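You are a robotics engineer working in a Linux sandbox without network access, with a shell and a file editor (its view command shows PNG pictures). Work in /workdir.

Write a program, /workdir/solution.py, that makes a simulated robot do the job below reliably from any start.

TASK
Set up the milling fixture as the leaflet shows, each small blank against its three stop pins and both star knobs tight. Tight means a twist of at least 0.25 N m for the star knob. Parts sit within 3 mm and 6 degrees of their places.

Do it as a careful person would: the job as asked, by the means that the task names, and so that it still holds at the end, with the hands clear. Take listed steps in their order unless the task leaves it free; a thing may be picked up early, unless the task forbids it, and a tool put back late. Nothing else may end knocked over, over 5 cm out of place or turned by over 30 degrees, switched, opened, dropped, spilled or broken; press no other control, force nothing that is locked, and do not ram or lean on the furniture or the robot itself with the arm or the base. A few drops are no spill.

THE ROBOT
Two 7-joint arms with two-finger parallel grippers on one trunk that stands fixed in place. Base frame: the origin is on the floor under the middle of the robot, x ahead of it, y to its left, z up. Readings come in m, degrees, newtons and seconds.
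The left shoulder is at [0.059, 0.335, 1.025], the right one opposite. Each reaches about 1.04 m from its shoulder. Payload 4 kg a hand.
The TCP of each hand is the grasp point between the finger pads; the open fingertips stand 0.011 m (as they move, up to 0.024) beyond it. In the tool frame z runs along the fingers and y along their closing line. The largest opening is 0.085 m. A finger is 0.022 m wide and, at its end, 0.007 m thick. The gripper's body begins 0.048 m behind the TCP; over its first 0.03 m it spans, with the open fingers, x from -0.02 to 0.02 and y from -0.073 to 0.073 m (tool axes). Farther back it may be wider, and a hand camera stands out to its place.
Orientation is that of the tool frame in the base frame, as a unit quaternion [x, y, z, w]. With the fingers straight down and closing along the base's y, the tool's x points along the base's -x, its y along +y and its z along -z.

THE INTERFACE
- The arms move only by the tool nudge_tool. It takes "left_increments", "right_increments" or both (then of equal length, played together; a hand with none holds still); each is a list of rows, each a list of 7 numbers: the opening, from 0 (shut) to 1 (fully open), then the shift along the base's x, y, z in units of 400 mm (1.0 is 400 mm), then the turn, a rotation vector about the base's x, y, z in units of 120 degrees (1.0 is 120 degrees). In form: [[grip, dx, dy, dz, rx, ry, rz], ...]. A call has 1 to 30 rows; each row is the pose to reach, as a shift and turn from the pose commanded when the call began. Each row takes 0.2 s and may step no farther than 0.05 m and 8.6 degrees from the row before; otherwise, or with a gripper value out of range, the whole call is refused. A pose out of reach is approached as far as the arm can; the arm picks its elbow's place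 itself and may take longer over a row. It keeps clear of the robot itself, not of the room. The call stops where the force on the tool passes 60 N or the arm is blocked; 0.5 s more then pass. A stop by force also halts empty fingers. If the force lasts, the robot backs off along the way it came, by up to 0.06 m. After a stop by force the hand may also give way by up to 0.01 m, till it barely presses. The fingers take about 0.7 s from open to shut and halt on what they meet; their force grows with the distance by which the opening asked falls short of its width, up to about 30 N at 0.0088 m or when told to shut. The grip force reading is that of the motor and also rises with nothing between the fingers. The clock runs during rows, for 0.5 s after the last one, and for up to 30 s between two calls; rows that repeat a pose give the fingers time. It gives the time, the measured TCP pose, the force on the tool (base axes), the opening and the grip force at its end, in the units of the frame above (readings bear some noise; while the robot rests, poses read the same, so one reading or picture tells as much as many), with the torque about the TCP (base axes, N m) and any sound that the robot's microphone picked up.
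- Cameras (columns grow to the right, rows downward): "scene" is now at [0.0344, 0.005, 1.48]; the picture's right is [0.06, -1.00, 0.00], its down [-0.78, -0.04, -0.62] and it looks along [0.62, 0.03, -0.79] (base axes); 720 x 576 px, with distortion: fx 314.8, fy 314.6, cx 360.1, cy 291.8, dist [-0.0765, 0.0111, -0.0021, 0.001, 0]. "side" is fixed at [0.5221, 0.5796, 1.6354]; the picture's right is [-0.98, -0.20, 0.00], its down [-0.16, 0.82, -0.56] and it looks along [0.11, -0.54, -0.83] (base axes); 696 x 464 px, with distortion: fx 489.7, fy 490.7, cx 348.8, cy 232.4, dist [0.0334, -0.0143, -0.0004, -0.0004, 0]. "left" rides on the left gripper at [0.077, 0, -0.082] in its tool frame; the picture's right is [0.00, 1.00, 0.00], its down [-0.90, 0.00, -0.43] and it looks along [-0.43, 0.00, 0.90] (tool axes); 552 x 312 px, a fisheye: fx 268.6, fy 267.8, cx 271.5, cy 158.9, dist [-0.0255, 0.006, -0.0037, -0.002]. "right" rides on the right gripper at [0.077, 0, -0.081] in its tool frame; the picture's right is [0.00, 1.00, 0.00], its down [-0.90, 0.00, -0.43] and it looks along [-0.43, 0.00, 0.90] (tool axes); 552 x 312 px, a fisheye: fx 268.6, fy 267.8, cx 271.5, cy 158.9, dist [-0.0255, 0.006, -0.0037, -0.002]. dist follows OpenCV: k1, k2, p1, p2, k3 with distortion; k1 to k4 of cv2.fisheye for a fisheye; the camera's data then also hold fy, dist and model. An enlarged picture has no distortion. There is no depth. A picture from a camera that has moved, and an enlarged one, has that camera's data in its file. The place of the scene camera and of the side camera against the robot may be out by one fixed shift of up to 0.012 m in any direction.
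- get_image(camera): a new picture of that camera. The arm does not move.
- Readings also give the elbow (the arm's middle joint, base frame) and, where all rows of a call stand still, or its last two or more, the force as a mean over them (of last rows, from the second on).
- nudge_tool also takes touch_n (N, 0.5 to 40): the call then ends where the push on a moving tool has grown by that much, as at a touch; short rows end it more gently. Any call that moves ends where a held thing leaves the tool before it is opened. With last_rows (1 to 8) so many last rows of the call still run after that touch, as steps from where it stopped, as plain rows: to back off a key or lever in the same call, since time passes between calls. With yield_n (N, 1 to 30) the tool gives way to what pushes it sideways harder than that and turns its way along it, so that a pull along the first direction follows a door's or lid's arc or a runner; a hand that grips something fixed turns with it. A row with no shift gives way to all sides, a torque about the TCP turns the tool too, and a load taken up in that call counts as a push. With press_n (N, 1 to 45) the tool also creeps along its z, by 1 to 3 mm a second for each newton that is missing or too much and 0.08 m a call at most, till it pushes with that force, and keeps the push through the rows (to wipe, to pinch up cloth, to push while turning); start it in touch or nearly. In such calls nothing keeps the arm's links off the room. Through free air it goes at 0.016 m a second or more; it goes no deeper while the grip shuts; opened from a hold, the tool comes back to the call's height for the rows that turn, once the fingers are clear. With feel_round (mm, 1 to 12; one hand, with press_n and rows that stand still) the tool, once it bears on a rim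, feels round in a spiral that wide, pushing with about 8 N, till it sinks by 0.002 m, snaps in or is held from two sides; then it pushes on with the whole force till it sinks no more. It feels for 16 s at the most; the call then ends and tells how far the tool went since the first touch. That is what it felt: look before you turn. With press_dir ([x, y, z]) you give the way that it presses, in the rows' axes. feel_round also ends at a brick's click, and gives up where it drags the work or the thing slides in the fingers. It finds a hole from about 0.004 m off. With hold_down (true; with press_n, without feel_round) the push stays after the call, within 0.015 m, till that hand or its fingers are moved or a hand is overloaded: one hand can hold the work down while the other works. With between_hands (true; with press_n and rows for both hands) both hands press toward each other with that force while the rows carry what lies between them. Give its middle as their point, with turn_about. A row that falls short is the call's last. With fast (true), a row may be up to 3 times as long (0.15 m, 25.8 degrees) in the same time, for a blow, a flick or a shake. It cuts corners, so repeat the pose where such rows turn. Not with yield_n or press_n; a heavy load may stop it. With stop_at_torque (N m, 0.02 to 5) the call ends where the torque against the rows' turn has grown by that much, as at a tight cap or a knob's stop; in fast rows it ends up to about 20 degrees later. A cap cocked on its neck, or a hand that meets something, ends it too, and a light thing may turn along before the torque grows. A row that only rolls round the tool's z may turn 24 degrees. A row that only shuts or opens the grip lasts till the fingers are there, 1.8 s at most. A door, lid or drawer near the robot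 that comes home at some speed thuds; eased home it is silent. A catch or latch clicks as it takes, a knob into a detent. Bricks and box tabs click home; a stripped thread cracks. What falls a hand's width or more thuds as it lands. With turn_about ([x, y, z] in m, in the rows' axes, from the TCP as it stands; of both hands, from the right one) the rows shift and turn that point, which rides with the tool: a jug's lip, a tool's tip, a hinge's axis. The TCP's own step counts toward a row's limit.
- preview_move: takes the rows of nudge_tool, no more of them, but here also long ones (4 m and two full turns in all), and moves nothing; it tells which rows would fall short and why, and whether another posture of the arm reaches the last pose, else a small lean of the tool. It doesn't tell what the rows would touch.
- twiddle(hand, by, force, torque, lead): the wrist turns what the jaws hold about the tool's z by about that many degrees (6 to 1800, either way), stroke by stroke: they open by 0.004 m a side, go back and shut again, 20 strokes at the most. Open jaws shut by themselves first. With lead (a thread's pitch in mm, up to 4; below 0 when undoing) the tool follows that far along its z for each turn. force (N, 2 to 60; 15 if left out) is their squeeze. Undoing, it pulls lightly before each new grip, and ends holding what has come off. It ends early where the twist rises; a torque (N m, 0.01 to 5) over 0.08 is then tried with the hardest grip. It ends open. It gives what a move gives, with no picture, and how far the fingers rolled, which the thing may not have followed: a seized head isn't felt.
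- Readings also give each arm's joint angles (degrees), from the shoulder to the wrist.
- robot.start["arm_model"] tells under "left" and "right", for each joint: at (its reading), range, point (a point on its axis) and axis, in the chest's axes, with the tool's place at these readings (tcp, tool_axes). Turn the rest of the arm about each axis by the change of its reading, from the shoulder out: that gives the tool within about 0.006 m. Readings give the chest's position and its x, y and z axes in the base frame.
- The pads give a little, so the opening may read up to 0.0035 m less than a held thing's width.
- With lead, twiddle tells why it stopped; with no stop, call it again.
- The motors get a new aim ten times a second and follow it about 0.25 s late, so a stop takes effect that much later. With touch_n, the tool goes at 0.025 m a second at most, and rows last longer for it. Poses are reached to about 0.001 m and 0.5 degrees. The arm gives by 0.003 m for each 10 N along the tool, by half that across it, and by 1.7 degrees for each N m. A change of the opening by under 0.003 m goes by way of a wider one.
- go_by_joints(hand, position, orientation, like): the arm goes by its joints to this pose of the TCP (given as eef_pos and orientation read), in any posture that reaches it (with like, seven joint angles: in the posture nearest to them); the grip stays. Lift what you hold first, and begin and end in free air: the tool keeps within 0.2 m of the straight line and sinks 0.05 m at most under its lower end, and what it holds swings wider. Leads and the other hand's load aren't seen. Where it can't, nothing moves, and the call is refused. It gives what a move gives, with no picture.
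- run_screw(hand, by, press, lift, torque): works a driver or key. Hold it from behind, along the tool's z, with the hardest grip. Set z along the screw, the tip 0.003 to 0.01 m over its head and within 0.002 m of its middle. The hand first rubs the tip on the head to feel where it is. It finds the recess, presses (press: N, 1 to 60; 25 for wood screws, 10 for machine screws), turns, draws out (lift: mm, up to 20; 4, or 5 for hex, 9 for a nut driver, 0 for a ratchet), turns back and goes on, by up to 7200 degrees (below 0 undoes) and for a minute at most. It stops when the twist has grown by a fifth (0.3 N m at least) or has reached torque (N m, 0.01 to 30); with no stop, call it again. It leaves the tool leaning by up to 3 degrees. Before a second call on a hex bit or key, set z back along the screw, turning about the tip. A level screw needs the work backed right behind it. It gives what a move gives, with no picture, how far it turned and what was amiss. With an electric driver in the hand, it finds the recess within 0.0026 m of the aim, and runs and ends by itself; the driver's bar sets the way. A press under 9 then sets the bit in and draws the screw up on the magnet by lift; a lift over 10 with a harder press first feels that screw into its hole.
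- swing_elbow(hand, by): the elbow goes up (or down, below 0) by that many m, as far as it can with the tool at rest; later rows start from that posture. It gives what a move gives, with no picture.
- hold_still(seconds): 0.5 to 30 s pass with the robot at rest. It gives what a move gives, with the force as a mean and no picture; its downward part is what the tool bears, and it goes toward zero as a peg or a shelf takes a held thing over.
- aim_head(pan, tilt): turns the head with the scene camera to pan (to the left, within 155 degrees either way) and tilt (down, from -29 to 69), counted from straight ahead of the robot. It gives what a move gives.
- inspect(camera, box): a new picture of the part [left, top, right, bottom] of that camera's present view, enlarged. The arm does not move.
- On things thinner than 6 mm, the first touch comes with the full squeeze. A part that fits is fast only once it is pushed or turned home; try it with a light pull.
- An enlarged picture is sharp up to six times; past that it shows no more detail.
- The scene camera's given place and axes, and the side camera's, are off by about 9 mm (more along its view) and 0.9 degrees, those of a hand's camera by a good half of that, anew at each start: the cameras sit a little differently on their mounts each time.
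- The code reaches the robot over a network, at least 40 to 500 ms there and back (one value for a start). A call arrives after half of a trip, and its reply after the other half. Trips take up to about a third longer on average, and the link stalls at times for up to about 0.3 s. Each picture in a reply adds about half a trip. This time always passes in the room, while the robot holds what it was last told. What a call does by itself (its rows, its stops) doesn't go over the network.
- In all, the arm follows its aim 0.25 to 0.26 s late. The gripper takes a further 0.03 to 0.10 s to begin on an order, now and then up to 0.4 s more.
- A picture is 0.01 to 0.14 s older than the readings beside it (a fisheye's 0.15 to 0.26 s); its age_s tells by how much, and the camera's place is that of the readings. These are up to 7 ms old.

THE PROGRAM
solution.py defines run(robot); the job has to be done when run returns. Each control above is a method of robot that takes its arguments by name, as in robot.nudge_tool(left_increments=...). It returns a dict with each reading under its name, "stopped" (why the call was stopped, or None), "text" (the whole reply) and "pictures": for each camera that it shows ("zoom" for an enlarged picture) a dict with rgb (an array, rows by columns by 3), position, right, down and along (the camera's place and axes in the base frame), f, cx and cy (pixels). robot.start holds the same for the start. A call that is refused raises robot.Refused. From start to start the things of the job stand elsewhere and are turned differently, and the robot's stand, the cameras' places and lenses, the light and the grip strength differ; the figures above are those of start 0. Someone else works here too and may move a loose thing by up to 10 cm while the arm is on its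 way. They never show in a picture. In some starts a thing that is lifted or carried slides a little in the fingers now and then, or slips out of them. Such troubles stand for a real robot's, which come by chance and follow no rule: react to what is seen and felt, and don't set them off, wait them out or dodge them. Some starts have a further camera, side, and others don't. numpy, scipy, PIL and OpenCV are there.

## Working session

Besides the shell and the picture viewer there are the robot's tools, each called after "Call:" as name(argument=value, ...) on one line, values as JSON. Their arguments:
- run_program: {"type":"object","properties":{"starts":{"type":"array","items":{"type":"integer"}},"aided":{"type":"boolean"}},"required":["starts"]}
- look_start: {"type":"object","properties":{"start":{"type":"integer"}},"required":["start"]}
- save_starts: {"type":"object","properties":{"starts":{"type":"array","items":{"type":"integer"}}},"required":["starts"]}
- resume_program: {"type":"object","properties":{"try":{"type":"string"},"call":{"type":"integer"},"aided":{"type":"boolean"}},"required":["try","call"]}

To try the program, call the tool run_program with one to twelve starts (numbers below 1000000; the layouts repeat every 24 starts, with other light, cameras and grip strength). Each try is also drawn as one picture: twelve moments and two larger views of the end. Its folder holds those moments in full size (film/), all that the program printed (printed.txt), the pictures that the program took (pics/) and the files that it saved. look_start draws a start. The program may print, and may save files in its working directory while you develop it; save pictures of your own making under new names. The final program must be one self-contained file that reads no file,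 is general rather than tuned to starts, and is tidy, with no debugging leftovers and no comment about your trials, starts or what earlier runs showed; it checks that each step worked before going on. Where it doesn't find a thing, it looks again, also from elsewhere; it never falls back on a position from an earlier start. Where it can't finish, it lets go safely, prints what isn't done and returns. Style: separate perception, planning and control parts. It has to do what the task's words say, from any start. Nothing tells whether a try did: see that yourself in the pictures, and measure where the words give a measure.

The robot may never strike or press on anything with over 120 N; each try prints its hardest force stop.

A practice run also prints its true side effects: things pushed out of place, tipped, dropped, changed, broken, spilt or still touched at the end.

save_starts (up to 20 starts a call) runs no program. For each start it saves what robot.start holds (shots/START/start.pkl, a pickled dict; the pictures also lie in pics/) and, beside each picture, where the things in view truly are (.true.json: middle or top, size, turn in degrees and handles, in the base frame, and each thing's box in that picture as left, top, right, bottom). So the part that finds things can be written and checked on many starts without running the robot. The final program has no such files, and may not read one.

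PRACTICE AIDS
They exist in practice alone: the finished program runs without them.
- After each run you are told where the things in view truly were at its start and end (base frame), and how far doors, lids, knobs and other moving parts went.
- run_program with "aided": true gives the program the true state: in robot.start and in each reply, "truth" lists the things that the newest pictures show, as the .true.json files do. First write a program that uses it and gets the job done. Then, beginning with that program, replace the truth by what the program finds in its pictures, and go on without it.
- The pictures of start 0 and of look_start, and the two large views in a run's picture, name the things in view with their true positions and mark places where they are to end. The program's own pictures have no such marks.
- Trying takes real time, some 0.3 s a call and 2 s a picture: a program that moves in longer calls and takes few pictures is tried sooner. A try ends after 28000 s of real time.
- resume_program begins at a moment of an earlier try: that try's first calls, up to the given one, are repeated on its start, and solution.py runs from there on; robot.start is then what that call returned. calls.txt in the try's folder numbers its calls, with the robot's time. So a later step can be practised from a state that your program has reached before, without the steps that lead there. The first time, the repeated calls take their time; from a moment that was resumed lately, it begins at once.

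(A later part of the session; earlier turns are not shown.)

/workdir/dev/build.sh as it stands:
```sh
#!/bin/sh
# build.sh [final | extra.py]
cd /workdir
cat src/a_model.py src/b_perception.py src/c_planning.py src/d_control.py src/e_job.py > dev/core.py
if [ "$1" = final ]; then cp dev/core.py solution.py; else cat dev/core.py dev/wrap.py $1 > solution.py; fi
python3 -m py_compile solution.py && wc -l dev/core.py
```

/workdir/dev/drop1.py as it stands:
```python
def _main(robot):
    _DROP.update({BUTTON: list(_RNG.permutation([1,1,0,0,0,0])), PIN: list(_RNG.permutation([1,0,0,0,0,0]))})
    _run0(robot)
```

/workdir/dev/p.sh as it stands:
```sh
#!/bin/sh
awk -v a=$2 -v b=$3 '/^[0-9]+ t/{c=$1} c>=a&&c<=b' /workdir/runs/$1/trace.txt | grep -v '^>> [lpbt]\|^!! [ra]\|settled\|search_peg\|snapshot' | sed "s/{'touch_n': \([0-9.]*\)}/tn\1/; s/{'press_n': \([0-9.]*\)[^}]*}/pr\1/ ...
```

View /workdir/runs/031_start99/film.png

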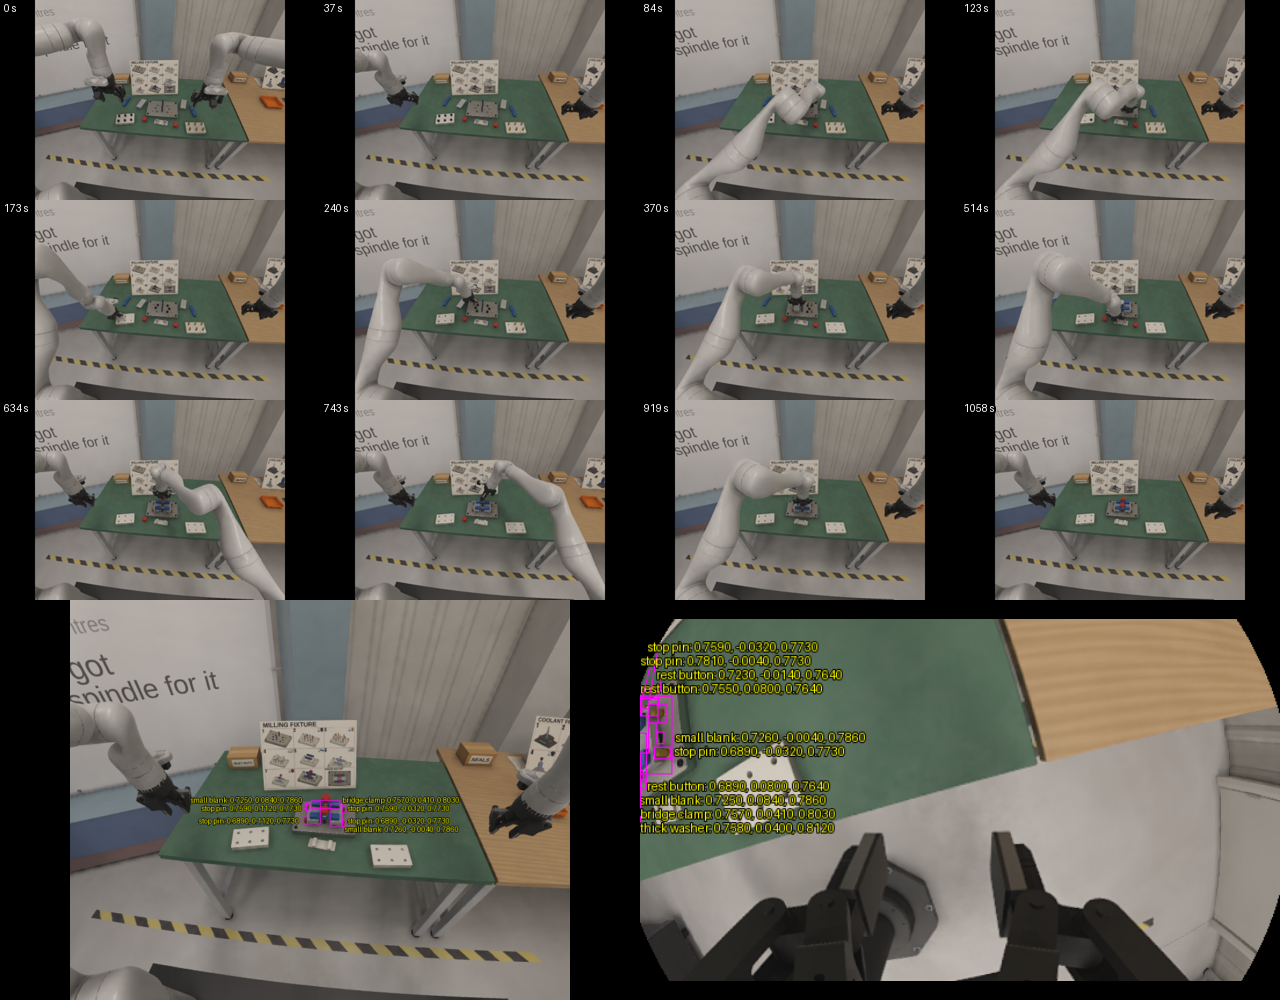

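```bash
cd /workdir/dev; ./p.sh 031_start99 443 462 230; cat fin.py
```

```text
443 r n3 g44 d[0. 0. 0.] <752.9 40.5 855.9 h15.1 t22.2> F [ 0.5 -0.2 -0.1] T [-0.01, -0.03, 0.0] w43.6/0 
444 r n6 g44 d[ 0. 0. 46.] <752.4 40.6 901.4 h15.1 t22.2> F [ 0.1 -0.3 0.3] T [-0.01, 0.03, -0.01] w43.6/0 
>> fit Transfer('left', star knob<609.2 164.6 740.0 h-11.5 t0.0>, <-4.0 2.8 38.6 h-18.0 t22.0>, 36, <693.3 39.9 815.5 h-11.9 t0.0>, 0.06, 16) star knob<693.3 39.9 815.5 h0.1 t0.0>
445 r n20 g44 d[-252.5 -490.3 98.6] <500.3 -450.0 1001.5 h-14.6 t15.2> F [-0.2 -0.5 -0.1] T [0.02, -0.05, 0.04] w43.6/0 q [-17, 12, -2, 102, 0, 49, 0] 
>> screw_on Transfer('left', star knob<609.2 164.6 740.0 h-11.5 t0.0>, <-4.0 2.8 38.6 h-18.0 t22.0>, 36, <693.3 39.9 815.5 h-11.9 t0.0>, 0.06, 16) star knob<693.3 39.9 815.5 h0.1 t0.0>
>> grip Transfer('left', star knob<609.2 164.6 740.0 h-11.5 t0.0>, <-4.0 2.8 38.6 h-18.0 t22.0>, 36, <693.3 39.9 815.5 h-11.9 t0.0>, 0.06, 16) [52]
446 l n12 g52 d[ 106. -282. -175.5] <603.1 168.0 823.3 h-29.4 t21.8> F [ 0.1 -0.5 -0.5] T [0.01, 0.01, -0.02] w51.9/0 
 = locate view70 star knob<609.2 164.6 740.0 h-11.5 t0.0> 7.00 -> (<608.9 165.0 740.0 h-12.4 t0.0>, 0.92) 0.1s
448 l n11 g52 d[ 0.1 0.4 -45.8] tn5.0 <605.3 170.5 778.5 h-30.2 t21.9> F [ 0.1 -0.4 -0.2] T [0.0, 0.02, 0.01] w51.9/0 
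449 l n2 g52 d[ 0.2 -1.6 0.1] <605.3 168.7 778.7 h-30.2 t21.9> F [-0.4 0.3 0.2] T [0.06, 0.04, -0.02] w51.9/0 
450 l n3 g0 d[0. 0. 0.] <605.2 168.7 778.6 h-30.2 t21.9> F [ 0.1 -0. -0.2] T [0.02, -0.03, 0.0] w0.0/26 
!! grip Trouble the fingers missed the star knob
!! take Trouble the fingers missed the star knob
!! screw_on Trouble the fingers missed the star knob
!! fit Trouble the fingers missed the star knob
>> empty_hands
451 l n3 g7 d[0. 0. 0.] <605.3 168.8 778.7 h-30.2 t21.9> F [ 0. 0.2 -0. ] T [-0.01, -0.03, 0.0] w8.0/0 
452 l n6 g7 d[ 0. 0. 46.] <606.0 168.3 824.7 h-30.2 t21.9> F [-0.1 -0. 0.1] T [0.03, 0.01, -0.03] w8.0/0 
453 l n12 g7 d[-105.6 282.1 175.3] <499.7 451.2 1000.4 h14.6 t15.0> F [-0.6 0.6 0.4] T [-0.02, 0.0, 0.0] w8.0/0 
 survey (view71, view72) rack<572.8 -205.0 740.0 h94.4 t0.0> rack<604.6 309.9 740.0 h101.9 t0.0> star knob<559.9 146.0 740.0 h-13.8 t0.0> washer tray<605.3 41.1 740.0 h83.3 t0.0> thick washer<601.9 12.3 752.0 h83.3 t0.0> thick was
 = locate view73 star knob<757.3 40.0 815.5 h0.1 t0.0> 3.00 -> (<756.6 40.0 815.5 h-30.2 t0.0>, 1.00) 0.0s
 = locate view73 star knob<693.3 39.9 815.5 h0.1 t0.0> 3.00 -> (<690.4 39.3 815.5 h1.4 t0.0>, 0.10) 0.0s
 = locate view73 star knob<693.3 39.9 815.5 h0.1 t0.0> 10.00 -> (<682.7 44.8 815.5 h-41.8 t0.0>, 0.18) 0.1s
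 = locate view73 star knob<693.3 39.9 815.5 h0.1 t0.0> 20.00 -> (<682.7 44.8 815.5 h-41.8 t0.0>, 0.18) 0.1s
>> advance [1]
>> fit Transfer('left', star knob<559.9 146.0 740.0 h-13.8 t0.0>, <-4.0 2.8 38.6 h-18.0 t22.0>, 36, <693.3 39.9 815.5 h-11.9 t0.0>, 0.05, 16) star knob<693.3 39.9 815.5 h0.1 t0.0>
>> screw_on Transfer('left', star knob<559.9 146.0 740.0 h-13.8 t0.0>, <-4.0 2.8 38.6 h-18.0 t22.0>, 36, <693.3 39.9 815.5 h-11.9 t0.0>, 0.05, 16) star knob<693.3 39.9 815.5 h0.1 t0.0>
>> grip Transfer('left', star knob<559.9 146.0 740.0 h-13.8 t0.0>, <-4.0 2.8 38.6 h-18.0 t22.0>, 36, <693.3 39.9 815.5 h-11.9 t0.0>, 0.05, 16) [52]
457 l n14 g52 d[ 56.7 -300.5 -175.4] <554.4 150.2 824.4 h-31.7 t22.0> F [-0.1 -0.3 -0.7] T [0.01, -0.01, 0.02] w52.5/0 q [4, 35, -16, 111, 19, 13, -3] 
 = locate view74 star knob<559.9 146.0 740.0 h-13.8 t0.0> 7.00 -> (<559.7 145.8 740.0 h-14.4 t0.0>, 0.92) 0.1s
459 l n11 g52 d[ 0.1 -0.2 -46. ] tn5.0 <555.5 150.2 779.1 h-32.2 t22.0> F [0. 0.5 0.5] T [-0.01, 0.01, 0.0] w52.5/0 
460 l n2 g52 d[ 0.8 -0.5 -0.4] <557.0 149.7 778.3 h-32.7 t22.3> F [-0.5 -0.1 -0.5] T [-0.01, -0.03, 0.0] w52.5/0 
461 l n3 g0 d[0. 0. 0.] <557.0 149.7 778.3 h-32.7 t22.3> F [0. 0.1 0.3] T [0.01, 0.02, -0.01] w36.0/33 
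462 l n3 g0 d[0. 0. 8.] <557.0 149.3 786.8 h-32.7 t22.4> F [ 0.3 0.3 -0.5] T [-0.04, 0.0, -0.02] w36.0/32 

"""fin.py RUN...: last knob twists and last truth of non-peg things"""
import re,sys
for r in sys.argv[1:]:
    L=open(f'/workdir/runs/{r}/trace.txt').read().split('\n'); out=[]
    for i,l in enumerate(L):
        if l.startswith('>> screw_down'):
            j=i+1; T=[]; Z=[]
            while not L[j].startswith(('>>','!!','  =','  survey','##')) :
                m=re.search(r'<\S+ \S+ (\S+) .*T \[\S+ \S+ (\S+)\] w(\S+)',L[j])
                if m and ' g0 ' in L[j] and 'go_by' not in L[j]: T.append(m[2]); Z.append(float(m[1])); w=m[3]
                j+=1
            out.append(f'n{len(T)} dz{Z[0]-Z[-1]:.1f} w{w} T '+' '.join(T[-4:]))
    print(r,' | '.join(out))
```

```bash
cd /workdir/dev; grep -n "screw_down\|>> take_stock" ../runs/031_start82/trace.txt | tail -5; tail -48 ../runs/031_start82/trace.txt | cut -c1-200
```

```text
561:>> take_stock [2]
629:>> take_stock [2]
654:>> screw_down <756.9 39.1 815.6 h-0.0 t0.0>
801:>> screw_down <692.9 39.1 815.6 h-0.0 t0.0>
929:>> take_stock [2]
548 t1086.0 l  n11 g0 d[ 1.5  5.8 -0.1] {'stop_at_torque': 0.35} <689.8 44.1 855.3 h-65.6 t22.0> F [-0.8  2.4  0.3] T [0.13, -0.02, 0.01] w36.0/21   
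549 t1087.3 l  n2 g48 d[0. 0. 0.]  <689.8 42.7 855.5 h-65.6 t22.0> F [-0.4  0.8  0.2] T [0.0, 0.01, -0.01] w48.1/0   
550 t1090.0 l  n10 g48 d[-1.5 -5.8 -0. ]  <688.4 35.8 854.4 h6.5 t22.0> F [-0.9  0.3  0.2] T [-0.01, -0.02, 0.01] w48.1/0   
551 t1091.5 l  n2 g0 d[0. 0. 0.]  <688.4 38.2 854.9 h6.7 t21.9> F [-1.   2.4  0.8] T [0.0, -0.03, 0.0] w36.1/21   
552 t1094.3 l  n11 g0 d[1.4 6.  0.1] {'stop_at_torque': 0.35} <689.8 43.9 854.3 h-66.2 t22.1> F [-0.3  2.9  0.3] T [0.15, 0.03, 0.0] w36.1/20   
553 t1095.6 l  n2 g48 d[0. 0. 0.]  <689.7 43.0 854.7 h-65.6 t22.0> F [-0.   0.8  0. ] T [0.0, 0.01, -0.04] w48.1/0   
554 t1098.3 l  n10 g48 d[-1.5 -5.8  0.1]  <688.3 36.3 855.2 h5.6 t21.8> F [ 0.5  0.8 -0.3] T [0.02, -0.01, 0.01] w48.1/0   
555 t1099.6 l  n2 g0 d[0. 0. 0.]  <688.2 38.1 855.8 h5.7 t22.1> F [-0.7  2.   0.8] T [-0.03, 0.02, 0.03] w35.6/21   
556 t1102.5 l  n11 g0 d[ 1.4  5.8 -0.1] {'stop_at_torque': 0.35} <689.7 43.9 855.8 h-66.1 t21.9> F [0.2 2.2 0.4] T [0.15, 0.05, 0.0] w35.6/21   
557 t1103.7 l  n2 g48 d[0. 0. 0.]  <689.1 42.8 854.7 h-66.1 t21.9> F [0.3 0.6 0.2] T [0.0, -0.02, 0.0] w47.6/0   
558 t1106.4 l  n10 g48 d[-1.4 -5.9 -0. ]  <688.1 36.5 854.2 h6.0 t22.1> F [-0.3  0.4  0. ] T [-0.02, 0.04, -0.02] w47.6/0   
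559 t1107.7 l  n2 g0 d[0. 0. 0.]  <687.8 38.2 855.1 h6.1 t22.1> F [-1.   1.6  0.4] T [-0.05, 0.02, -0.01] w36.0/21   
560 t1110.6 l  n11 g0 d[1.5 5.7 0.1] {'stop_at_torque': 0.35} <689.9 44.3 854.7 h-66.1 t21.8> F [-2.   3.3  0.4] T [0.16, 0.01, 0.05] w36.0/20   
561 t1111.8 l  n2 g48 d[0. 0. 0.]  <690.3 41.9 855.3 h-66.1 t21.8> F [-0.2  0.6  0.1] T [0.0, -0.03, -0.01] w48.1/0   
562 t1114.5 l  n10 g48 d[-1.5 -5.6 -0. ]  <687.9 36.8 854.9 h5.8 t21.9> F [0.5 0.5 0.8] T [0.0, -0.02, -0.02] w48.1/0   
563 t1115.8 l  n2 g0 d[0. 0. 0.]  <688.2 38.2 855.2 h5.8 t21.9> F [-0.9  2.   0.8] T [-0.02, -0.03, -0.04] w35.6/21   
564 t1118.7 l  n11 g0 d[1.5 5.7 0. ] {'stop_at_torque': 0.35} <689.6 43.9 854.6 h-65.9 t22.1> F [ 1.8  2.6 -0.2] T [0.09, 0.04, 0.09] w35.6/21   
565 t1119.9 l  n2 g48 d[0. 0. 0.]  <689.3 42.5 855.2 h-65.9 t22.1> F [ 0.4  0.6 -0.2] T [-0.01, -0.03, 0.0] w48.0/0   
566 t1122.6 l  n10 g48 d[-1.4 -5.7  0. ]  <687.9 35.7 855.1 h6.1 t22.0> F [-0.3 -1.  -0.2] T [0.01, -0.04, 0.02] w48.0/0   
567 t1123.9 l  n2 g0 d[0. 0. 0.]  <688.0 38.2 855.6 h6.2 t21.9> F [-1.1  2.   0.8] T [-0.04, 0.03, -0.01] w36.0/20   
568 t1125.4 l  n11 g0 d[ 1.5  5.9 -0. ] {'stop_at_torque': 0.35} <688.3 40.3 854.8 h-16.3 t22.2> F [ 1.8 -0.2  0.4] T [0.11, -0.05, -0.08] w36.0/21  STOP the torque grew by the amount asked 
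569 t1126.9 l  n4 g0 d[-0.5 -0.5  0.4]  <687.5 41.3 854.7 h-22.7 t22.1> F [1.4 2.2 0.1] T [0.09, -0.04, 0.16] w36.6/21   
570 t1128.4 l  n4 g0 d[0.1 0.6 0. ]  <687.4 42.7 854.9 h-29.6 t21.9> F [ 0.5  4.3 -0.3] T [-0.06, 0.05, 0.23] w37.5/21   
571 t1129.9 l  n4 g0 d[0.2 0.6 0. ]  <688.4 43.6 855.0 h-36.7 t22.0> F [1.5 4.6 0.2] T [0.17, -0.01, 0.09] w37.5/21   
572 t1131.4 l  n4 g0 d[0.3 0.6 0. ]  <688.8 44.9 855.2 h-43.6 t21.6> F [1.6 4.8 0.1] T [-0.05, 0.05, 0.02] w36.6/20   
573 t1132.9 l  n4 g0 d[0.3 0.5 0. ]  <689.2 46.2 855.3 h-50.5 t21.6> F [1.6 5.5 0. ] T [0.0, -0.01, 0.24] w35.7/21   
574 t1134.3 l  n4 g0 d[0.4 0.5 0. ]  <690.3 45.6 855.4 h-56.7 t21.7> F [ 3.4  4.  -1.4] T [0.04, -0.02, 0.32] w35.9/21   
575 t1135.8 l  n4 g0 d[0.4 0.4 0. ]  <691.3 44.1 855.4 h-63.3 t22.0> F [4.3 1.7 0. ] T [-0.06, 0.02, 0.37] w36.9/21   
576 t1137.9 l  n2 g48 d[0. 0. 0.]  <691.4 44.0 855.5 h-63.1 t22.0> F [ 0.1  0.1 -0.1] T [0.01, 0.02, -0.01] w48.2/0   
577 t1140.7 l  n11 g48 d[-1.5 -6.1 -0. ]  <687.1 36.7 855.9 h8.5 t21.8> F [-0.4  0.2  0.1] T [0.02, 0.0, 0.01] w48.2/0   
578 t1142.2 l  n2 g0 d[0. 0. 0.]  <687.1 39.7 855.7 h8.7 t21.6> F [-1.4  3.   1.1] T [0.17, 0.07, -0.05] w36.9/21   
579 t1143.7 l  n4 g0 d[-0.1  0.6 -0.1]  <687.2 39.9 855.5 h1.9 t22.0> F [-0.7  3.2  0.3] T [0.21, 0.0, 0.12] w36.9/21   
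580 t1145.1 l  n4 g0 d[-0.1  0.6  0. ]  <688.1 39.9 855.5 h-4.7 t22.1> F [0.6 2.9 0.2] T [0.01, 0.0, 0.23] w36.6/21   
581 t1146.6 l  n4 g0 d[-0.1  0.6  0. ]  <686.4 40.3 855.7 h-11.8 t22.0> F [-1.2  2.4  0.1] T [-0.04, 0.06, 0.15] w36.6/20   
582 t1148.1 l  n4 g0 d[-0.   0.6  0. ]  <686.5 40.8 855.7 h-18.7 t21.9> F [-0.7  2.5  0. ] T [-0.08, -0.06, 0.23] w36.3/21   
583 t1149.5 l  n4 g0 d[0.1 0.6 0. ]  <687.1 41.8 855.3 h-25.5 t21.8> F [-1.   4.   0.1] T [0.17, 0.0, 0.26] w36.6/21   
584 t1151.0 l  n4 g0 d[0.1 0.6 0. ]  <688.0 42.7 855.4 h-32.3 t22.0> F [ 0.8  3.8 -0.1] T [-0.02, -0.01, 0.22] w37.4/21   
585 t1152.5 l  n4 g0 d[0.2 0.6 0. ]  <689.0 43.4 855.4 h-39.2 t21.9> F [ 2.4  3.8 -0.1] T [0.06, -0.05, 0.15] w37.4/21   
586 t1154.0 l  n4 g0 d[0.3 0.6 0. ]  <689.5 45.0 855.9 h-46.4 t21.9> F [ 2.1  4.9 -0.2] T [-0.03, 0.02, 0.0] w36.4/21   
587 t1155.5 l  n4 g0 d[0.4 0.5 0. ]  <689.9 45.8 855.8 h-53.4 t22.0> F [ 1.7  5.1 -0.1] T [0.13, -0.06, 0.24] w35.7/21   
588 t1157.0 l  n4 g0 d[0.4 0.5 0. ]  <690.9 45.0 856.0 h-59.9 t22.3> F [3.9 3.2 0.3] T [0.0, -0.01, 0.34] w36.4/21   
589 t1159.3 l  n3 g43 d[0. 0. 0.]  <691.0 45.0 856.0 h-59.8 t22.3> F [-0.1  0.4  0.1] T [0.04, 0.02, 0.03] w43.3/0   
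590 t1161.2 l  n6 g43 d[ 0.  0. 46.]  <689.4 42.7 900.8 h-60.7 t21.7> F [-0.2  0.1  0.4] T [-0.01, 0.01, 0.0] w43.3/0   
>> take_stock [2]
591 t1165.1 l  n16 g43 d[-189.5  407.    98.8]  <498.4 450.3 1000.6 h14.6 t15.1> F [-0.3  0.5 -0. ] T [0.0, 0.02, -0.03] w43.3/0 q [-15, 12, 0, 103, 0, 49, 1]  
  survey (view63, view64) rack<600.4 296.4 740.1 h64.8 t0.0> rack<606.6 -232.2 740.1 h97.9 t0.0> washer tray<620.7 26.2 740.1 h92.5 t0.0> thick washer<621.9 -2.8 752.1 h92.5 t0.0> thick washer<619.4 5
  = locate view65 star knob<756.9 39.1 815.6 h-0.0 t0.0> 3.00 -> (<756.2 39.0 815.6 h6.6 t0.0>, 0.97) 0.0s
  = locate view65 star knob<692.9 39.1 815.6 h-0.0 t0.0> 3.00 -> (<693.2 39.0 815.6 h34.4 t0.0>, 0.99) 0.0s
```

```bash
cd /workdir/dev; ./build.sh dev/drop1.py
```

```text
1888 dev/core.py
```

Call:
run_program(starts=[102,103,104,105,106,107,122,124], aided=true)

```text
start 102: the program ran to its end; ended at 1325 s after 724 calls; force stops 0; side effects: none; picture: runs/032_start102/film.png
truly, at the start (base frame, m): rest button middle [0.611, 0.323, 0.759], turned -101.0 degrees; rest button middle [0.602, 0.278, 0.759], turned -101.0 degrees; rest button middle [0.593, 0.233, 0.759], turned -101.0 degrees; rest button middle [0.656, 0.314, 0.759], turned -101.0 degrees; rest button middle [0.647, 0.269, 0.759], turned -101.0 degrees; rest button middle [0.639, 0.224, 0.759], turned -101.0 degrees; stop pin middle [0.54, -0.139, 0.767], turned -88.0 degrees; stop pin middle [0.542, -0.185, 0.767], turned -88.0 degrees; stop pin middle [0.543, -0.231, 0.767], turned -88.0 degrees; stop pin middle [0.586, -0.138, 0.767], turned -88.0 degrees; stop pin middle [0.587, -0.184, 0.767], turned -88.0 degrees; stop pin middle [0.589, -0.23, 0.767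], turned -88.0 degrees; small blank middle [0.794, 0.184, 0.75], turned -98.0 degrees; bridge clamp middle [0.853, 0.286, 0.747], turned 32.0 degrees; thick washer middle [0.585, 0.047, 0.754], turned -104.0 degrees; small blank middle [0.702, -0.149, 0.75], turned -110.0 degrees
truly, at the end (base frame, m): rest button middle [0.689, 0.0, 0.764], turned -90.0 degrees; rest button middle [0.723, -0.014, 0.764], turned -75.0 degrees; rest button middle [0.689, 0.08, 0.764], turned 86.0 degrees; rest button middle [0.755, 0.08, 0.764], turned -135.0 degrees; rest button middle [0.755, 0.0, 0.764], turned -75.0 degrees; rest button middle [0.723, 0.094, 0.764], turned -50.0 degrees; stop pin middle [0.781, 0.084, 0.773], turned -59.0 degrees; stop pin middle [0.781, -0.004, 0.773], turned -76.0 degrees; stop pin middle [0.689, -0.032, 0.773], turned -103.0 degrees; stop pin middle [0.759, 0.112, 0.773], turned -47.0 degrees; stop pin middle [0.689, 0.112, 0.773], turned -58.0 degrees; stop pin middle [0.759, -0.032, 0.773], turned -90.0 degrees; small blank middle [0.725, -0.004, 0.786], turned -90.0 degrees; bridge clamp middle [0.757, 0.041, 0.803], turned -90.0 degrees; thick washer middle [0.757, 0.04, 0.812], turned -120.0 degrees; small blank middle [0.725, 0.084, 0.786], turned -90.0 degrees
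Trying again, as a rest button slipped out of the fingers.
Trying again, as a rest button slipped out of the fingers.
Trying again, as a stop pin slipped out of the fingers.
The fixture is set up.
real 1294s cpu 69s

start 103: the program ran to its end; ended at 1346 s after 737 calls; force stops 0; side effects: none; picture: runs/032_start103/film.png
truly, at the start (base frame, m): rest button middle [0.642, 0.379, 0.759], turned -93.0 degrees; rest button middle [0.639, 0.333, 0.759], turned -93.0 degrees; rest button middle [0.637, 0.288, 0.759], turned -93.0 degrees; rest button middle [0.688, 0.377, 0.759], turned -93.0 degrees; rest button middle [0.685, 0.331, 0.759], turned -93.0 degrees; rest button middle [0.683, 0.285, 0.759], turned -93.0 degrees; stop pin middle [0.581, -0.16, 0.767], turned -99.0 degrees; stop pin middle [0.574, -0.205, 0.767], turned -99.0 degrees; stop pin middle [0.566, -0.251, 0.767], turned -99.0 degrees; stop pin middle [0.626, -0.167, 0.767], turned -99.0 degrees; stop pin middle [0.619, -0.213, 0.767], turned -99.0 degrees; stop pin middle [0.612, -0.258, 0.767], turned -99.0 degrees; small blank middle [0.888, 0.214, 0.75], turned -126.0 degrees; bridge clamp middle [0.855, 0.343, 0.747], turned -14.0 degrees; thick washer middle [0.595, 0.059, 0.754], turned -121.0 degrees; small blank middle [0.719, -0.162, 0.75], turned -87.0 degrees
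truly, at the end (base frame, m): rest button middle [0.755, 0.08, 0.764], turned -135.0 degrees; rest button middle [0.723, 0.094, 0.764], turned 37.0 degrees; rest button middle [0.723, -0.014, 0.764], turned -75.0 degrees; rest button middle [0.689, 0.08, 0.764], turned -105.0 degrees; rest button middle [0.689, 0.0, 0.765], turned -77.0 degrees; rest button middle [0.755, 0.0, 0.764], turned -75.0 degrees; stop pin middle [0.759, 0.112, 0.773], turned -76.0 degrees; stop pin middle [0.759, -0.032, 0.773], turned -106.0 degrees; stop pin middle [0.689, 0.112, 0.773], turned -56.0 degrees; stop pin middle [0.782, -0.004, 0.773], turned -132.0 degrees; stop pin middle [0.689, -0.033, 0.773], turned -44.0 degrees; stop pin middle [0.781, 0.084, 0.773], turned -58.0 degrees; small blank middle [0.726, -0.004, 0.786], turned -90.0 degrees; bridge clamp middle [0.757, 0.04, 0.803], turned -90.0 degrees; thick washer middle [0.692, 0.041, 0.812], turned -120.0 degrees; small blank middle [0.725, 0.085, 0.786], turned -90.0 degrees
Trying again, as a rest button slipped out of the fingers.
Trying again, as a rest button slipped out of the fingers.
Trying again, as a stop pin slipped out of the fingers.
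Trying again, as the small blank does not lie snug against its pins.
The fixture is set up.
real 1273s cpu 56s

start 104: the program ran to its end; ended at 937 s after 442 calls; force stops 0; side effects: none; picture: runs/032_start104/film.png
truly, at the start (base frame, m): rest button middle [0.592, 0.301, 0.759], turned -74.0 degrees; rest button middle [0.605, 0.256, 0.759], turned -74.0 degrees; rest button middle [0.618, 0.212, 0.759], turned -74.0 degrees; rest button middle [0.637, 0.313, 0.759], turned -74.0 degrees; rest button middle [0.649, 0.269, 0.759], turned -74.0 degrees; rest button middle [0.662, 0.225, 0.759], turned -74.0 degrees; stop pin middle [0.565, -0.168, 0.767], turned -74.0 degrees; stop pin middle [0.578, -0.212, 0.767], turned -74.0 degrees; stop pin middle [0.591, -0.256, 0.767], turned -74.0 degrees; stop pin middle [0.609, -0.155, 0.767], turned -74.0 degrees; stop pin middle [0.622, -0.199, 0.767], turned -74.0 degrees; stop pin middle [0.636, -0.243, 0.767], turned -74.0 degrees; small blank middle [0.762, 0.237, 0.75], turned -92.0 degrees; bridge clamp middle [0.76, 0.34, 0.747], turned -31.0 degrees; thick washer middle [0.57, 0.044, 0.754], turned -90.0 degrees; small blank middle [0.787, -0.151, 0.75], turned -110.0 degrees
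truly, at the end (base frame, m): rest button middle [0.723, 0.094, 0.765], turned -114.0 degrees; rest button middle [0.755, 0.08, 0.765], turned -89.0 degrees; rest button middle [0.755, 0.0, 0.765], turned -68.0 degrees; rest button middle [0.689, 0.0, 0.765], turned -61.0 degrees; rest button middle [0.689, 0.08, 0.765], turned -75.0 degrees; rest button middle [0.723, -0.014, 0.765], turned -105.0 degrees; stop pin middle [0.759, 0.112, 0.773], turned -44.0 degrees; stop pin middle [0.579, -0.215, 0.767], turned -74.0 degrees; stop pin middle [0.591, -0.259, 0.767], turned -74.0 degrees; stop pin middle [0.781, 0.084, 0.773], turned -45.0 degrees; stop pin middle [0.581, -0.138, 0.746], turned -74.0 degrees; stop pin middle [0.635, -0.246, 0.767], turned -74.0 degrees; small blank middle [0.762, 0.237, 0.75], turned -92.0 degrees; bridge clamp middle [0.76, 0.34, 0.747], turned -31.0 degrees; thick washer middle [0.57, 0.044, 0.754], turned -90.0 degrees; small blank middle [0.787, -0.151, 0.75], turned -110.0 degrees
Trying again, as a rest button slipped out of the fingers.
Trying again, as a rest button slipped out of the fingers.
Trying again, as a stop pin slipped out of the fingers.
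Stopped, as a stop pin could not be fitted. Not fitted: 4 x stop pin, 2 x small blank, 2 x bridge clamp, 2 x thick washer, 2 x star knob
real 884s cpu 111s

start 105: the program ran to its end; ended at 1382 s after 726 calls; force stops 0; side effects: none; picture: runs/032_start105/film.png
truly, at the start (base frame, m): rest button middle [0.554, 0.316, 0.759], turned -86.0 degrees; rest button middle [0.557, 0.27, 0.759], turned -86.0 degrees; rest button middle [0.56, 0.224, 0.759], turned -86.0 degrees; rest button middle [0.6, 0.319, 0.759], turned -86.0 degrees; rest button middle [0.603, 0.273, 0.759], turned -86.0 degrees; rest button middle [0.606, 0.228, 0.759], turned -86.0 degrees; stop pin middle [0.602, -0.202, 0.767], turned -66.0 degrees; stop pin middle [0.62, -0.244, 0.767], turned -66.0 degrees; stop pin middle [0.639, -0.287, 0.767], turned -66.0 degrees; stop pin middle [0.644, -0.184, 0.767], turned -66.0 degrees; stop pin middle [0.663, -0.226, 0.767], turned -66.0 degrees; stop pin middle [0.681, -0.268, 0.767], turned -66.0 degrees; small blank middle [0.754, 0.222, 0.75], turned -115.0 degrees; bridge clamp middle [0.715, 0.347, 0.747], turned 2.0 degrees; thick washer middle [0.609, 0.057, 0.754], turned -81.0 degrees; small blank middle [0.842, -0.167, 0.75], turned -98.0 degrees
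truly, at the end (base frame, m): rest button middle [0.689, 0.08, 0.764], turned -105.0 degrees; rest button middle [0.689, 0.0, 0.764], turned -60.0 degrees; rest button middle [0.755, 0.0, 0.764], turned -107.0 degrees; rest button middle [0.723, 0.094, 0.764], turned -121.0 degrees; rest button middle [0.755, 0.08, 0.764], turned -120.0 degrees; rest button middle [0.723, -0.014, 0.764], turned -120.0 degrees; stop pin middle [0.689, -0.032, 0.773], turned -16.0 degrees; stop pin middle [0.782, 0.084, 0.773], turned -45.0 degrees; stop pin middle [0.759, -0.032, 0.773], turned -60.0 degrees; stop pin middle [0.759, 0.113, 0.773], turned -32.0 degrees; stop pin middle [0.689, 0.113, 0.773], turned -32.0 degrees; stop pin middle [0.782, -0.004, 0.773], turned -111.0 degrees; small blank middle [0.726, 0.085, 0.786], turned -90.0 degrees; bridge clamp middle [0.757, 0.04, 0.803], turned -90.0 degrees; thick washer middle [0.693, 0.04, 0.812], turned -119.0 degrees; small blank middle [0.726, -0.004, 0.786], turned -90.0 degrees
Trying again, as a rest button slipped out of the fingers.
Trying again, as a rest button slipped out of the fingers.
Trying again, as a stop pin slipped out of the fingers.
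Trying again, as the small blank does not lie snug against its pins.
Trying again, as the small blank does not lie snug against its pins.
The fixture is set up.
real 1392s cpu 70s

start 106: the program ran to its end; ended at 1566 s after 774 calls; force stops 0; side effects: none; picture: runs/032_start106/film.png
truly, at the start (base frame, m): rest button middle [0.598, 0.349, 0.759], turned -115.0 degrees; rest button middle [0.578, 0.307, 0.759], turned -115.0 degrees; rest button middle [0.558, 0.266, 0.759], turned -115.0 degrees; rest button middle [0.639, 0.329, 0.759], turned -115.0 degrees; rest button middle [0.62, 0.287, 0.759], turned -115.0 degrees; rest button middle [0.6, 0.246, 0.759], turned -115.0 degrees; stop pin middle [0.577, -0.188, 0.767], turned -82.0 degrees; stop pin middle [0.583, -0.233, 0.767], turned -82.0 degrees; stop pin middle [0.589, -0.279, 0.767], turned -82.0 degrees; stop pin middle [0.622, -0.182, 0.767], turned -82.0 degrees; stop pin middle [0.629, -0.227, 0.767], turned -82.0 degrees; stop pin middle [0.635, -0.273, 0.767], turned -82.0 degrees; small blank middle [0.778, 0.249, 0.75], turned -100.0 degrees; bridge clamp middle [0.791, 0.354, 0.747], turned 24.0 degrees; thick washer middle [0.619, 0.056, 0.754], turned -88.0 degrees; small blank middle [0.766, -0.124, 0.75], turned -119.0 degrees
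truly, at the end (base frame, m): rest button middle [0.689, 0.0, 0.764], turned -110.0 degrees; rest button middle [0.689, 0.08, 0.764], turned -119.0 degrees; rest button middle [0.723, -0.014, 0.764], turned -89.0 degrees; rest button middle [0.755, 0.08, 0.764], turned -150.0 degrees; rest button middle [0.723, 0.094, 0.764], turned -51.0 degrees; rest button middle [0.755, 0.0, 0.764], turned -149.0 degrees; stop pin middle [0.689, -0.032, 0.773], turned -44.0 degrees; stop pin middle [0.759, -0.032, 0.773], turned -75.0 degrees; stop pin middle [0.689, 0.113, 0.773], turned -45.0 degrees; stop pin middle [0.759, 0.113, 0.773], turned -45.0 degrees; stop pin middle [0.781, -0.004, 0.773], turned -179.0 degrees; stop pin middle [0.781, 0.084, 0.773], turned -46.0 degrees; small blank middle [0.725, 0.085, 0.786], turned -90.0 degrees; bridge clamp middle [0.756, 0.041, 0.803], turned -90.0 degrees; thick washer middle [0.757, 0.04, 0.812], turned -120.0 degrees; small blank middle [0.725, -0.004, 0.786], turned -90.0 degrees
Trying again, as a rest button slipped out of the fingers.
Trying again, as a rest button slipped out of the fingers.
Trying again, as a stop pin slipped out of the fingers.
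Trying again, as a bridge clamp slipped out of the fingers.
Trying again, as a bridge clamp slipped out of the fingers.
The fixture is set up.
real 1589s cpu 72s

start 107: the program ran to its end; ended at 1277 s after 730 calls; force stops 0; side effects: none; picture: runs/032_start107/film.png
truly, at the start (base frame, m): rest button middle [0.556, 0.334, 0.759], turned -81.0 degrees; rest button middle [0.562, 0.288, 0.759], turned -81.0 degrees; rest button middle [0.569, 0.243, 0.759], turned -81.0 degrees; rest button middle [0.601, 0.34, 0.759], turned -81.0 degrees; rest button middle [0.608, 0.295, 0.759], turned -81.0 degrees; rest button middle [0.615, 0.249, 0.759], turned -81.0 degrees; stop pin middle [0.597, -0.183, 0.767], turned -63.0 degrees; stop pin middle [0.618, -0.224, 0.767], turned -63.0 degrees; stop pin middle [0.639, -0.265, 0.767], turned -63.0 degrees; stop pin middle [0.638, -0.162, 0.767], turned -63.0 degrees; stop pin middle [0.659, -0.203, 0.767], turned -63.0 degrees; stop pin middle [0.68, -0.244, 0.767], turned -63.0 degrees; small blank middle [0.729, 0.21, 0.75], turned -95.0 degrees; bridge clamp middle [0.725, 0.294, 0.747], turned 3.0 degrees; thick washer middle [0.543, 0.074, 0.754], turned -91.0 degrees; small blank middle [0.825, -0.162, 0.75], turned -90.0 degrees
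truly, at the end (base frame, m): rest button middle [0.689, 0.08, 0.765], turned -105.0 degrees; rest button middle [0.755, 0.0, 0.765], turned -60.0 degrees; rest button middle [0.723, 0.094, 0.765], turned -71.0 degrees; rest button middle [0.755, 0.08, 0.765], turned -120.0 degrees; rest button middle [0.689, 0.0, 0.765], turned -75.0 degrees; rest button middle [0.723, -0.014, 0.765], turned -60.0 degrees; stop pin middle [0.689, 0.112, 0.773], turned -30.0 degrees; stop pin middle [0.781, 0.084, 0.773], turned -30.0 degrees; stop pin middle [0.759, -0.032, 0.773], turned -61.0 degrees; stop pin middle [0.759, 0.112, 0.773], turned -29.0 degrees; stop pin middle [0.874, 0.085, 0.746], turned 16.0 degrees; stop pin middle [0.781, -0.004, 0.773], turned -45.0 degrees; small blank middle [0.729, 0.21, 0.75], turned -95.0 degrees; bridge clamp middle [0.725, 0.294, 0.747], turned 3.0 degrees; thick washer middle [0.543, 0.074, 0.754], turned -91.0 degrees; small blank middle [0.825, -0.162, 0.75], turned -90.0 degrees
Trying again, as a rest button slipped out of the fingers.
Trying again, as a rest button slipped out of the fingers.
Trying again, as a stop pin slipped out of the fingers.
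Trying again, as no stop pin lies where it can be taken.
Trying again, as no stop pin lies where it can be taken.
Trying again, as no stop pin lies where it can be taken.
Trying again, as no stop pin lies where it can be taken.
Trying again, as no stop pin lies where it can be taken.
Trying again, as no stop pin lies where it can be taken.
Trying again, as no stop pin lies where it can be taken.
Trying again, as no stop pin lies where it can be taken.
Trying again, as no stop pin lies where it can be taken.
Trying again, as no stop pin lies where it can be taken.
Trying again, as no stop pin lies where it can be taken.
Stopped, as a stop pin could not be fitted. Not fitted: 1 x stop pin, 2 x small blank, 2 x bridge clamp, 2 x thick washer, 2 x star knob
real 1197s cpu 115s

start 122: the program ran to its end; ended at 1118 s after 648 calls; force stops 0; side effects: none; picture: runs/032_start122/film.png
truly, at the start (base frame, m): rest button middle [0.577, 0.335, 0.759], turned -82.0 degrees; rest button middle [0.583, 0.29, 0.759], turned -82.0 degrees; rest button middle [0.59, 0.244, 0.759], turned -82.0 degrees; rest button middle [0.622, 0.342, 0.759], turned -82.0 degrees; rest button middle [0.629, 0.296, 0.759], turned -82.0 degrees; rest button middle [0.635, 0.251, 0.759], turned -82.0 degrees; stop pin middle [0.564, -0.178, 0.767], turned -76.0 degrees; stop pin middle [0.575, -0.223, 0.767], turned -76.0 degrees; stop pin middle [0.586, -0.268, 0.767], turned -76.0 degrees; stop pin middle [0.608, -0.167, 0.767], turned -76.0 degrees; stop pin middle [0.62, -0.212, 0.767], turned -76.0 degrees; stop pin middle [0.631, -0.256, 0.767], turned -76.0 degrees; small blank middle [0.772, 0.183, 0.75], turned -91.0 degrees; bridge clamp middle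 [0.766, 0.341, 0.747], turned 30.0 degrees; thick washer middle [0.553, 0.047, 0.754], turned -92.0 degrees; small blank middle [0.773, -0.157, 0.75], turned -105.0 degrees
truly, at the end (base frame, m): rest button middle [0.723, 0.094, 0.765], turned -106.0 degrees; rest button middle [0.723, -0.014, 0.765], turned -76.0 degrees; rest button middle [0.755, 0.0, 0.765], turned -124.0 degrees; rest button middle [0.689, 0.08, 0.765], turned -91.0 degrees; rest button middle [0.755, 0.08, 0.765], turned -106.0 degrees; rest button middle [0.654, -0.027, 0.775], turned 167.0 degrees; stop pin middle [0.689, -0.032, 0.773], turned -49.0 degrees; stop pin middle [0.689, 0.112, 0.773], turned -45.0 degrees; stop pin middle [0.759, -0.032, 0.773], turned -75.0 degrees; stop pin middle [0.759, 0.112, 0.773], turned -45.0 degrees; stop pin middle [0.782, 0.084, 0.773], turned -45.0 degrees; stop pin middle [0.781, -0.004, 0.773], turned -57.0 degrees; small blank middle [0.687, 0.01, 0.78], turned -80.0 degrees; bridge clamp middle [0.766, 0.341, 0.747], turned 30.0 degrees; thick washer middle [0.553, 0.047, 0.754], turned -92.0 degrees; small blank middle [0.726, 0.084, 0.786], turned -90.0 degrees
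Trying again, as a rest button slipped out of the fingers.
Trying again, as a rest button slipped out of the fingers.
Trying again, as a stop pin slipped out of the fingers.
Trying again, as the small blank does not lie snug against its pins.
Trying again, as the small blank did not come down on its buttons.
Trying again, as the small blank is not where it should be.
Trying again, as the small blank did not come down on its buttons.
Trying again, as the small blank did not come down on its buttons.
Trying again, as the small blank is not where it should be.
Trying again, as no small blank lies where it can be taken.
Trying again, as no small blank lies where it can be taken.
Trying again, as no small blank lies where it can be taken.
Trying again, as no small blank lies where it can be taken.
Trying again, as no small blank lies where it can be taken.
Trying again, as no small blank lies where it can be taken.
Stopped, as a small blank could not be fitted. Not fitted: 1 x small blank, 2 x bridge clamp, 2 x thick washer, 2 x star knob
real 1043s cpu 106s

start 124: the program ran to its end; ended at 635 s after 388 calls; force stops 0; side effects: fx button4 on the floor; picture: runs/032_start124/film.png
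truly, at the start (base frame, m): rest button middle [0.583, 0.341, 0.759], turned -105.0 degrees; rest button middle [0.571, 0.297, 0.759], turned -105.0 degrees; rest button middle [0.559, 0.253, 0.759], turned -105.0 degrees; rest button middle [0.628, 0.329, 0.759], turned -105.0 degrees; rest button middle [0.616, 0.285, 0.759], turned -105.0 degrees; rest button middle [0.603, 0.241, 0.759], turned -105.0 degrees; stop pin middle [0.561, -0.156, 0.767], turned -93.0 degrees; stop pin middle [0.558, -0.202, 0.767], turned -93.0 degrees; stop pin middle [0.556, -0.248, 0.767], turned -93.0 degrees; stop pin middle [0.607, -0.158, 0.767], turned -93.0 degrees; stop pin middle [0.604, -0.204, 0.767], turned -93.0 degrees; stop pin middle [0.602, -0.25, 0.767], turned -93.0 degrees; small blank middle [0.738, 0.227, 0.75], turned -111.0 degrees; bridge clamp middle [0.822, 0.307, 0.747], turned 13.0 degrees; thick washer middle [0.546, 0.075, 0.754], turned -92.0 degrees; small blank middle [0.772, -0.156, 0.75], turned -100.0 degrees
truly, at the end (base frame, m): rest button middle [0.689, 0.0, 0.765], turned -90.0 degrees; rest button middle [0.755, 0.08, 0.765], turned -39.0 degrees; rest button middle [0.723, 0.094, 0.765], turned -120.0 degrees; rest button middle [0.723, -0.014, 0.765], turned -90.0 degrees; rest button middle [0.369, 0.654, 0.008], turned -6.0 degrees; rest button middle [0.755, 0.0, 0.765], turned -136.0 degrees; stop pin middle [0.561, -0.156, 0.767], turned -93.0 degrees; stop pin middle [0.558, -0.202, 0.767], turned -93.0 degrees; stop pin middle [0.556, -0.248, 0.767], turned -93.0 degrees; stop pin middle [0.607, -0.158, 0.767], turned -93.0 degrees; stop pin middle [0.604, -0.204, 0.767], turned -93.0 degrees; stop pin middle [0.602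, -0.25, 0.767], turned -93.0 degrees; small blank middle [0.738, 0.227, 0.75], turned -111.0 degrees; bridge clamp middle [0.823, 0.307, 0.747], turned 13.0 degrees; thick washer middle [0.546, 0.075, 0.754], turned -92.0 degrees; small blank middle [0.772, -0.156, 0.75], turned -100.0 degrees
Trying again, as a rest button slipped out of the fingers.
Trying again, as a rest button slipped out of the fingers.
Trying again, as a rest button slipped out of the fingers.
Trying again, as a rest button slipped out of the fingers.
Trying again, as no rest button lies where it can be taken.
Trying again, as no rest button lies where it can be taken.
Trying again, as no rest button lies where it can be taken.
Trying again, as no rest button lies where it can be taken.
Trying again, as no rest button lies where it can be taken.
Trying again, as no rest button lies where it can be taken.
Trying again, as no rest button lies where it can be taken.
Stopped, as a rest button could not be fitted. Not fitted: 1 x rest button, 6 x stop pin, 2 x small blank, 2 x bridge clamp, 2 x thick washer, 2 x star knob
real 574s cpu 61s
```

```bash
cd /workdir/dev; cat ev.py; python3 ev.py 032_start104 032_start122 032_start107 032_start124 | cut -c1-260
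```

```text
"""ev.py RUN... : compact story of the troubles"""
import sys,re
for r in sys.argv[1:]:
    print('=====',r); call=0; last=None; seen=set(); pend=[]
    def out(s):
        global last
        if s!=last: print(call,s)
        last=s
    for l in open(f'/workdir/runs/{r}/trace.txt'):
        l=l.strip(); m=re.match(r'(\d+) t',l)
        if m:
            call=int(m[1])
            if 'feel_round' in l: out('feel '+l[l.index('<'):][:260])
            continue
        rd=lambda s:re.sub(r'(\d)\.\d+',r'\1',s).replace('rest button','B').replace('stop pin','P')
        if l.startswith('## DROP'): out('DROP')
        elif l.startswith('!! advance') or 'Error' in l: out(l[11:])
        elif l.startswith('= find_flat'): out(l[:20]+l.split('->')[1])
        elif l.startswith('= locate_fallen'):
            res=l.split('-> ')[1].rsplit(' ',1)[0].replace(', 0.',' m'); v=re.search(r'view(\d+)',l); sp=rd(re.search(r'\[.*?\]',l)[0])
            if not v: continue
            key=re.sub(r'\d\b','',sp+rd(res))
            if key not in seen: out(f'v{v[1]} '+(sp if res=='None' else '')+rd(res))
            seen.add(key)
        elif l.startswith(('= plan_rescue','= plan_sweep')):
            m=re.search(r"Transfer\('(\w).*?<.*?>, <.* h(\S+) t(\S+)>, (\S+), (<.*?>), (\S+),",l)
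            if m: out(f'   {l[7:12]} {m[1]} gh{m[2]} gt{m[3]} w{m[4]} {rd(m[5])} c{m[6]}')
            elif 'sweep' in l: out('   no plan')
===== 032_start104
38 DROP
39 Trouble a rest button slipped out of the fingers
51 v20 [2]
51    rescu l gh-0.0 gt20.0 w16 <619 213 761 h-13 t0> c1.92
120 DROP
121 Trouble a rest button slipped out of the fingers
132 v36 [2]
140 v40 [2]
196 feel <753.4 115.5 800.7 h-30.3 t30.0> F [-1.9  0.8  4.2] T [-0.02, 0.06, -0.01] w11.7/33  STOP it sank and bears again, or is held from two sides ['the left tool went since the first touch: [-0.0009, 0.0004, -0.0084]']
205 DROP
206 Trouble a stop pin slipped out of the fingers
217 v55 [2]
217    sweep r gh105.6 gt85.8 w0 <560 -135 745 h16 t90> c11.34
234 v62 [2]
234    sweep r gh105.6 gt85.9 w0 <554 -137 745 h16 t90> c9.31
251 v69 [2]
251    sweep r gh105.6 gt85.9 w0 <541 -124 745 h16 t90> c11.09
269    sweep r gh105.6 gt85.9 w0 <543 -142 745 h16 t90> c9.50
287 v83 [2]
287    sweep r gh105.6 gt85.9 w0 <615 -115 745 h16 t90> c7.67
305    sweep r gh105.6 gt85.9 w0 <615 -115 745 h-164 t90> c7.70
323    sweep r gh105.6 gt85.9 w0 <615 -115 745 h16 t90> c7.72
341    sweep r gh105.6 gt85.9 w0 <615 -115 745 h-163 t90> c7.68
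359    sweep r gh105.6 gt85.9 w0 <615 -114 745 h16 t90> c7.54
377    sweep r gh105.6 gt85.9 w0 <615 -115 745 h15 t90> c7.65
395    sweep r gh105.6 gt85.9 w0 <615 -115 745 h-164 t90> c7.62
413    sweep r gh105.6 gt85.9 w0 <615 -114 745 h15 t90> c7.58
431    sweep r gh105.6 gt85.9 w0 <615 -115 745 h16 t90> c7.65
===== 032_start122
44 feel <750.5 -2.3 792.2 h29.9 t23.2> F [-1.6 -0.8  5. ] T [0.02, 0.03, -0.03] w15.6/31  STOP it sank and bears again, or is held from two sides ['the right tool went since the first touch: [-0.0013, -0.0004, -0.0094]']
56 DROP
57 Trouble a rest button slipped out of the fingers
68 v21 [2]
89 DROP
90 Trouble a rest button slipped out of the fingers
102 v30 [2]
102    rescu l gh-0.0 gt5.0 w16 <584 289 760 h-6 t0> c3.20
215 DROP
216 Trouble a stop pin slipped out of the fingers
227 v52 [2]
227    rescu r gh180.0 gt70.0 w12 <594 -361 746 h15 t90> c2.46
248 v59 [2]
248    rescu r gh0.0 gt60.0 w12 <689 -32 766 h30 t0> c4.87
316 Trouble the small blank does not lie snug against its pins
366 Trouble the small blank did not come down on its buttons
378 NotSeen the small blank is not where it should be
394 Trouble the small blank did not come down on its buttons
452 NotSeen the small blank is not where it should be
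485 Trouble no small blank lies where it can be taken
===== 032_start107
41 DROP
42 Trouble a rest button slipped out of the fingers
53 v20 [2]
61 v24 [2]
71 v29 [2]
71    rescu l gh0.0 gt60.0 w16 <722 94 771 h-15 t0> c11.88
81 feel <701.2 99.5 785.6 h-14.7 t60.2> F [-0.3  0.5  7.2] T [0.0, -0.03, 0.06] w15.4/41  STOP it sank and bears again, or is held from two sides ['the left tool went since the first touch: [-0.0049, -0.0002, -0.0067]']
116 DROP
117 Trouble a rest button slipped out of the fingers
129 v42 [2]
175 DROP
176 Trouble a stop pin slipped out of the fingers
187 v56 [2]
187    sweep l gh-135.4 gt74.6 w0 <809 72 771 h82 t90> c1.61
204 v63 [2]
216 v69 [2]
256 feel <753.6 115.8 802.6 h-30.0 t29.4> F [-2.3  0.1  4.2] T [-0.03, 0.05, 0.03] w12.1/41  STOP it sank and bears again, or is held from two sides ['the left tool went since the first touch: [-0.0006, 0.0003, -0.0088]']
320 v93 [2]
334 Trouble no stop pin lies where it can be taken
===== 032_start124
77 DROP
78 Trouble a rest button slipped out of the fingers
89 v23 [2]
96 DROP
97 Trouble a rest button slipped out of the fingers
108 v31 [2]
108    rescu l gh-180.0 gt13.5 w16 <628 330 758 h179 t0> c3.97
147 Trouble a rest button slipped out of the fingers
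158 v43 [2]
158    rescu l gh-0.0 gt63.5 w16 <575 440 748 h15 t90> c10.45
181 v50 [2]
181    rescu l gh0.0 gt60.0 w16 <723 94 770 h-15 t0> c5.72
186 Trouble a rest button slipped out of the fingers
244 Trouble no rest button lies where it can be taken
```

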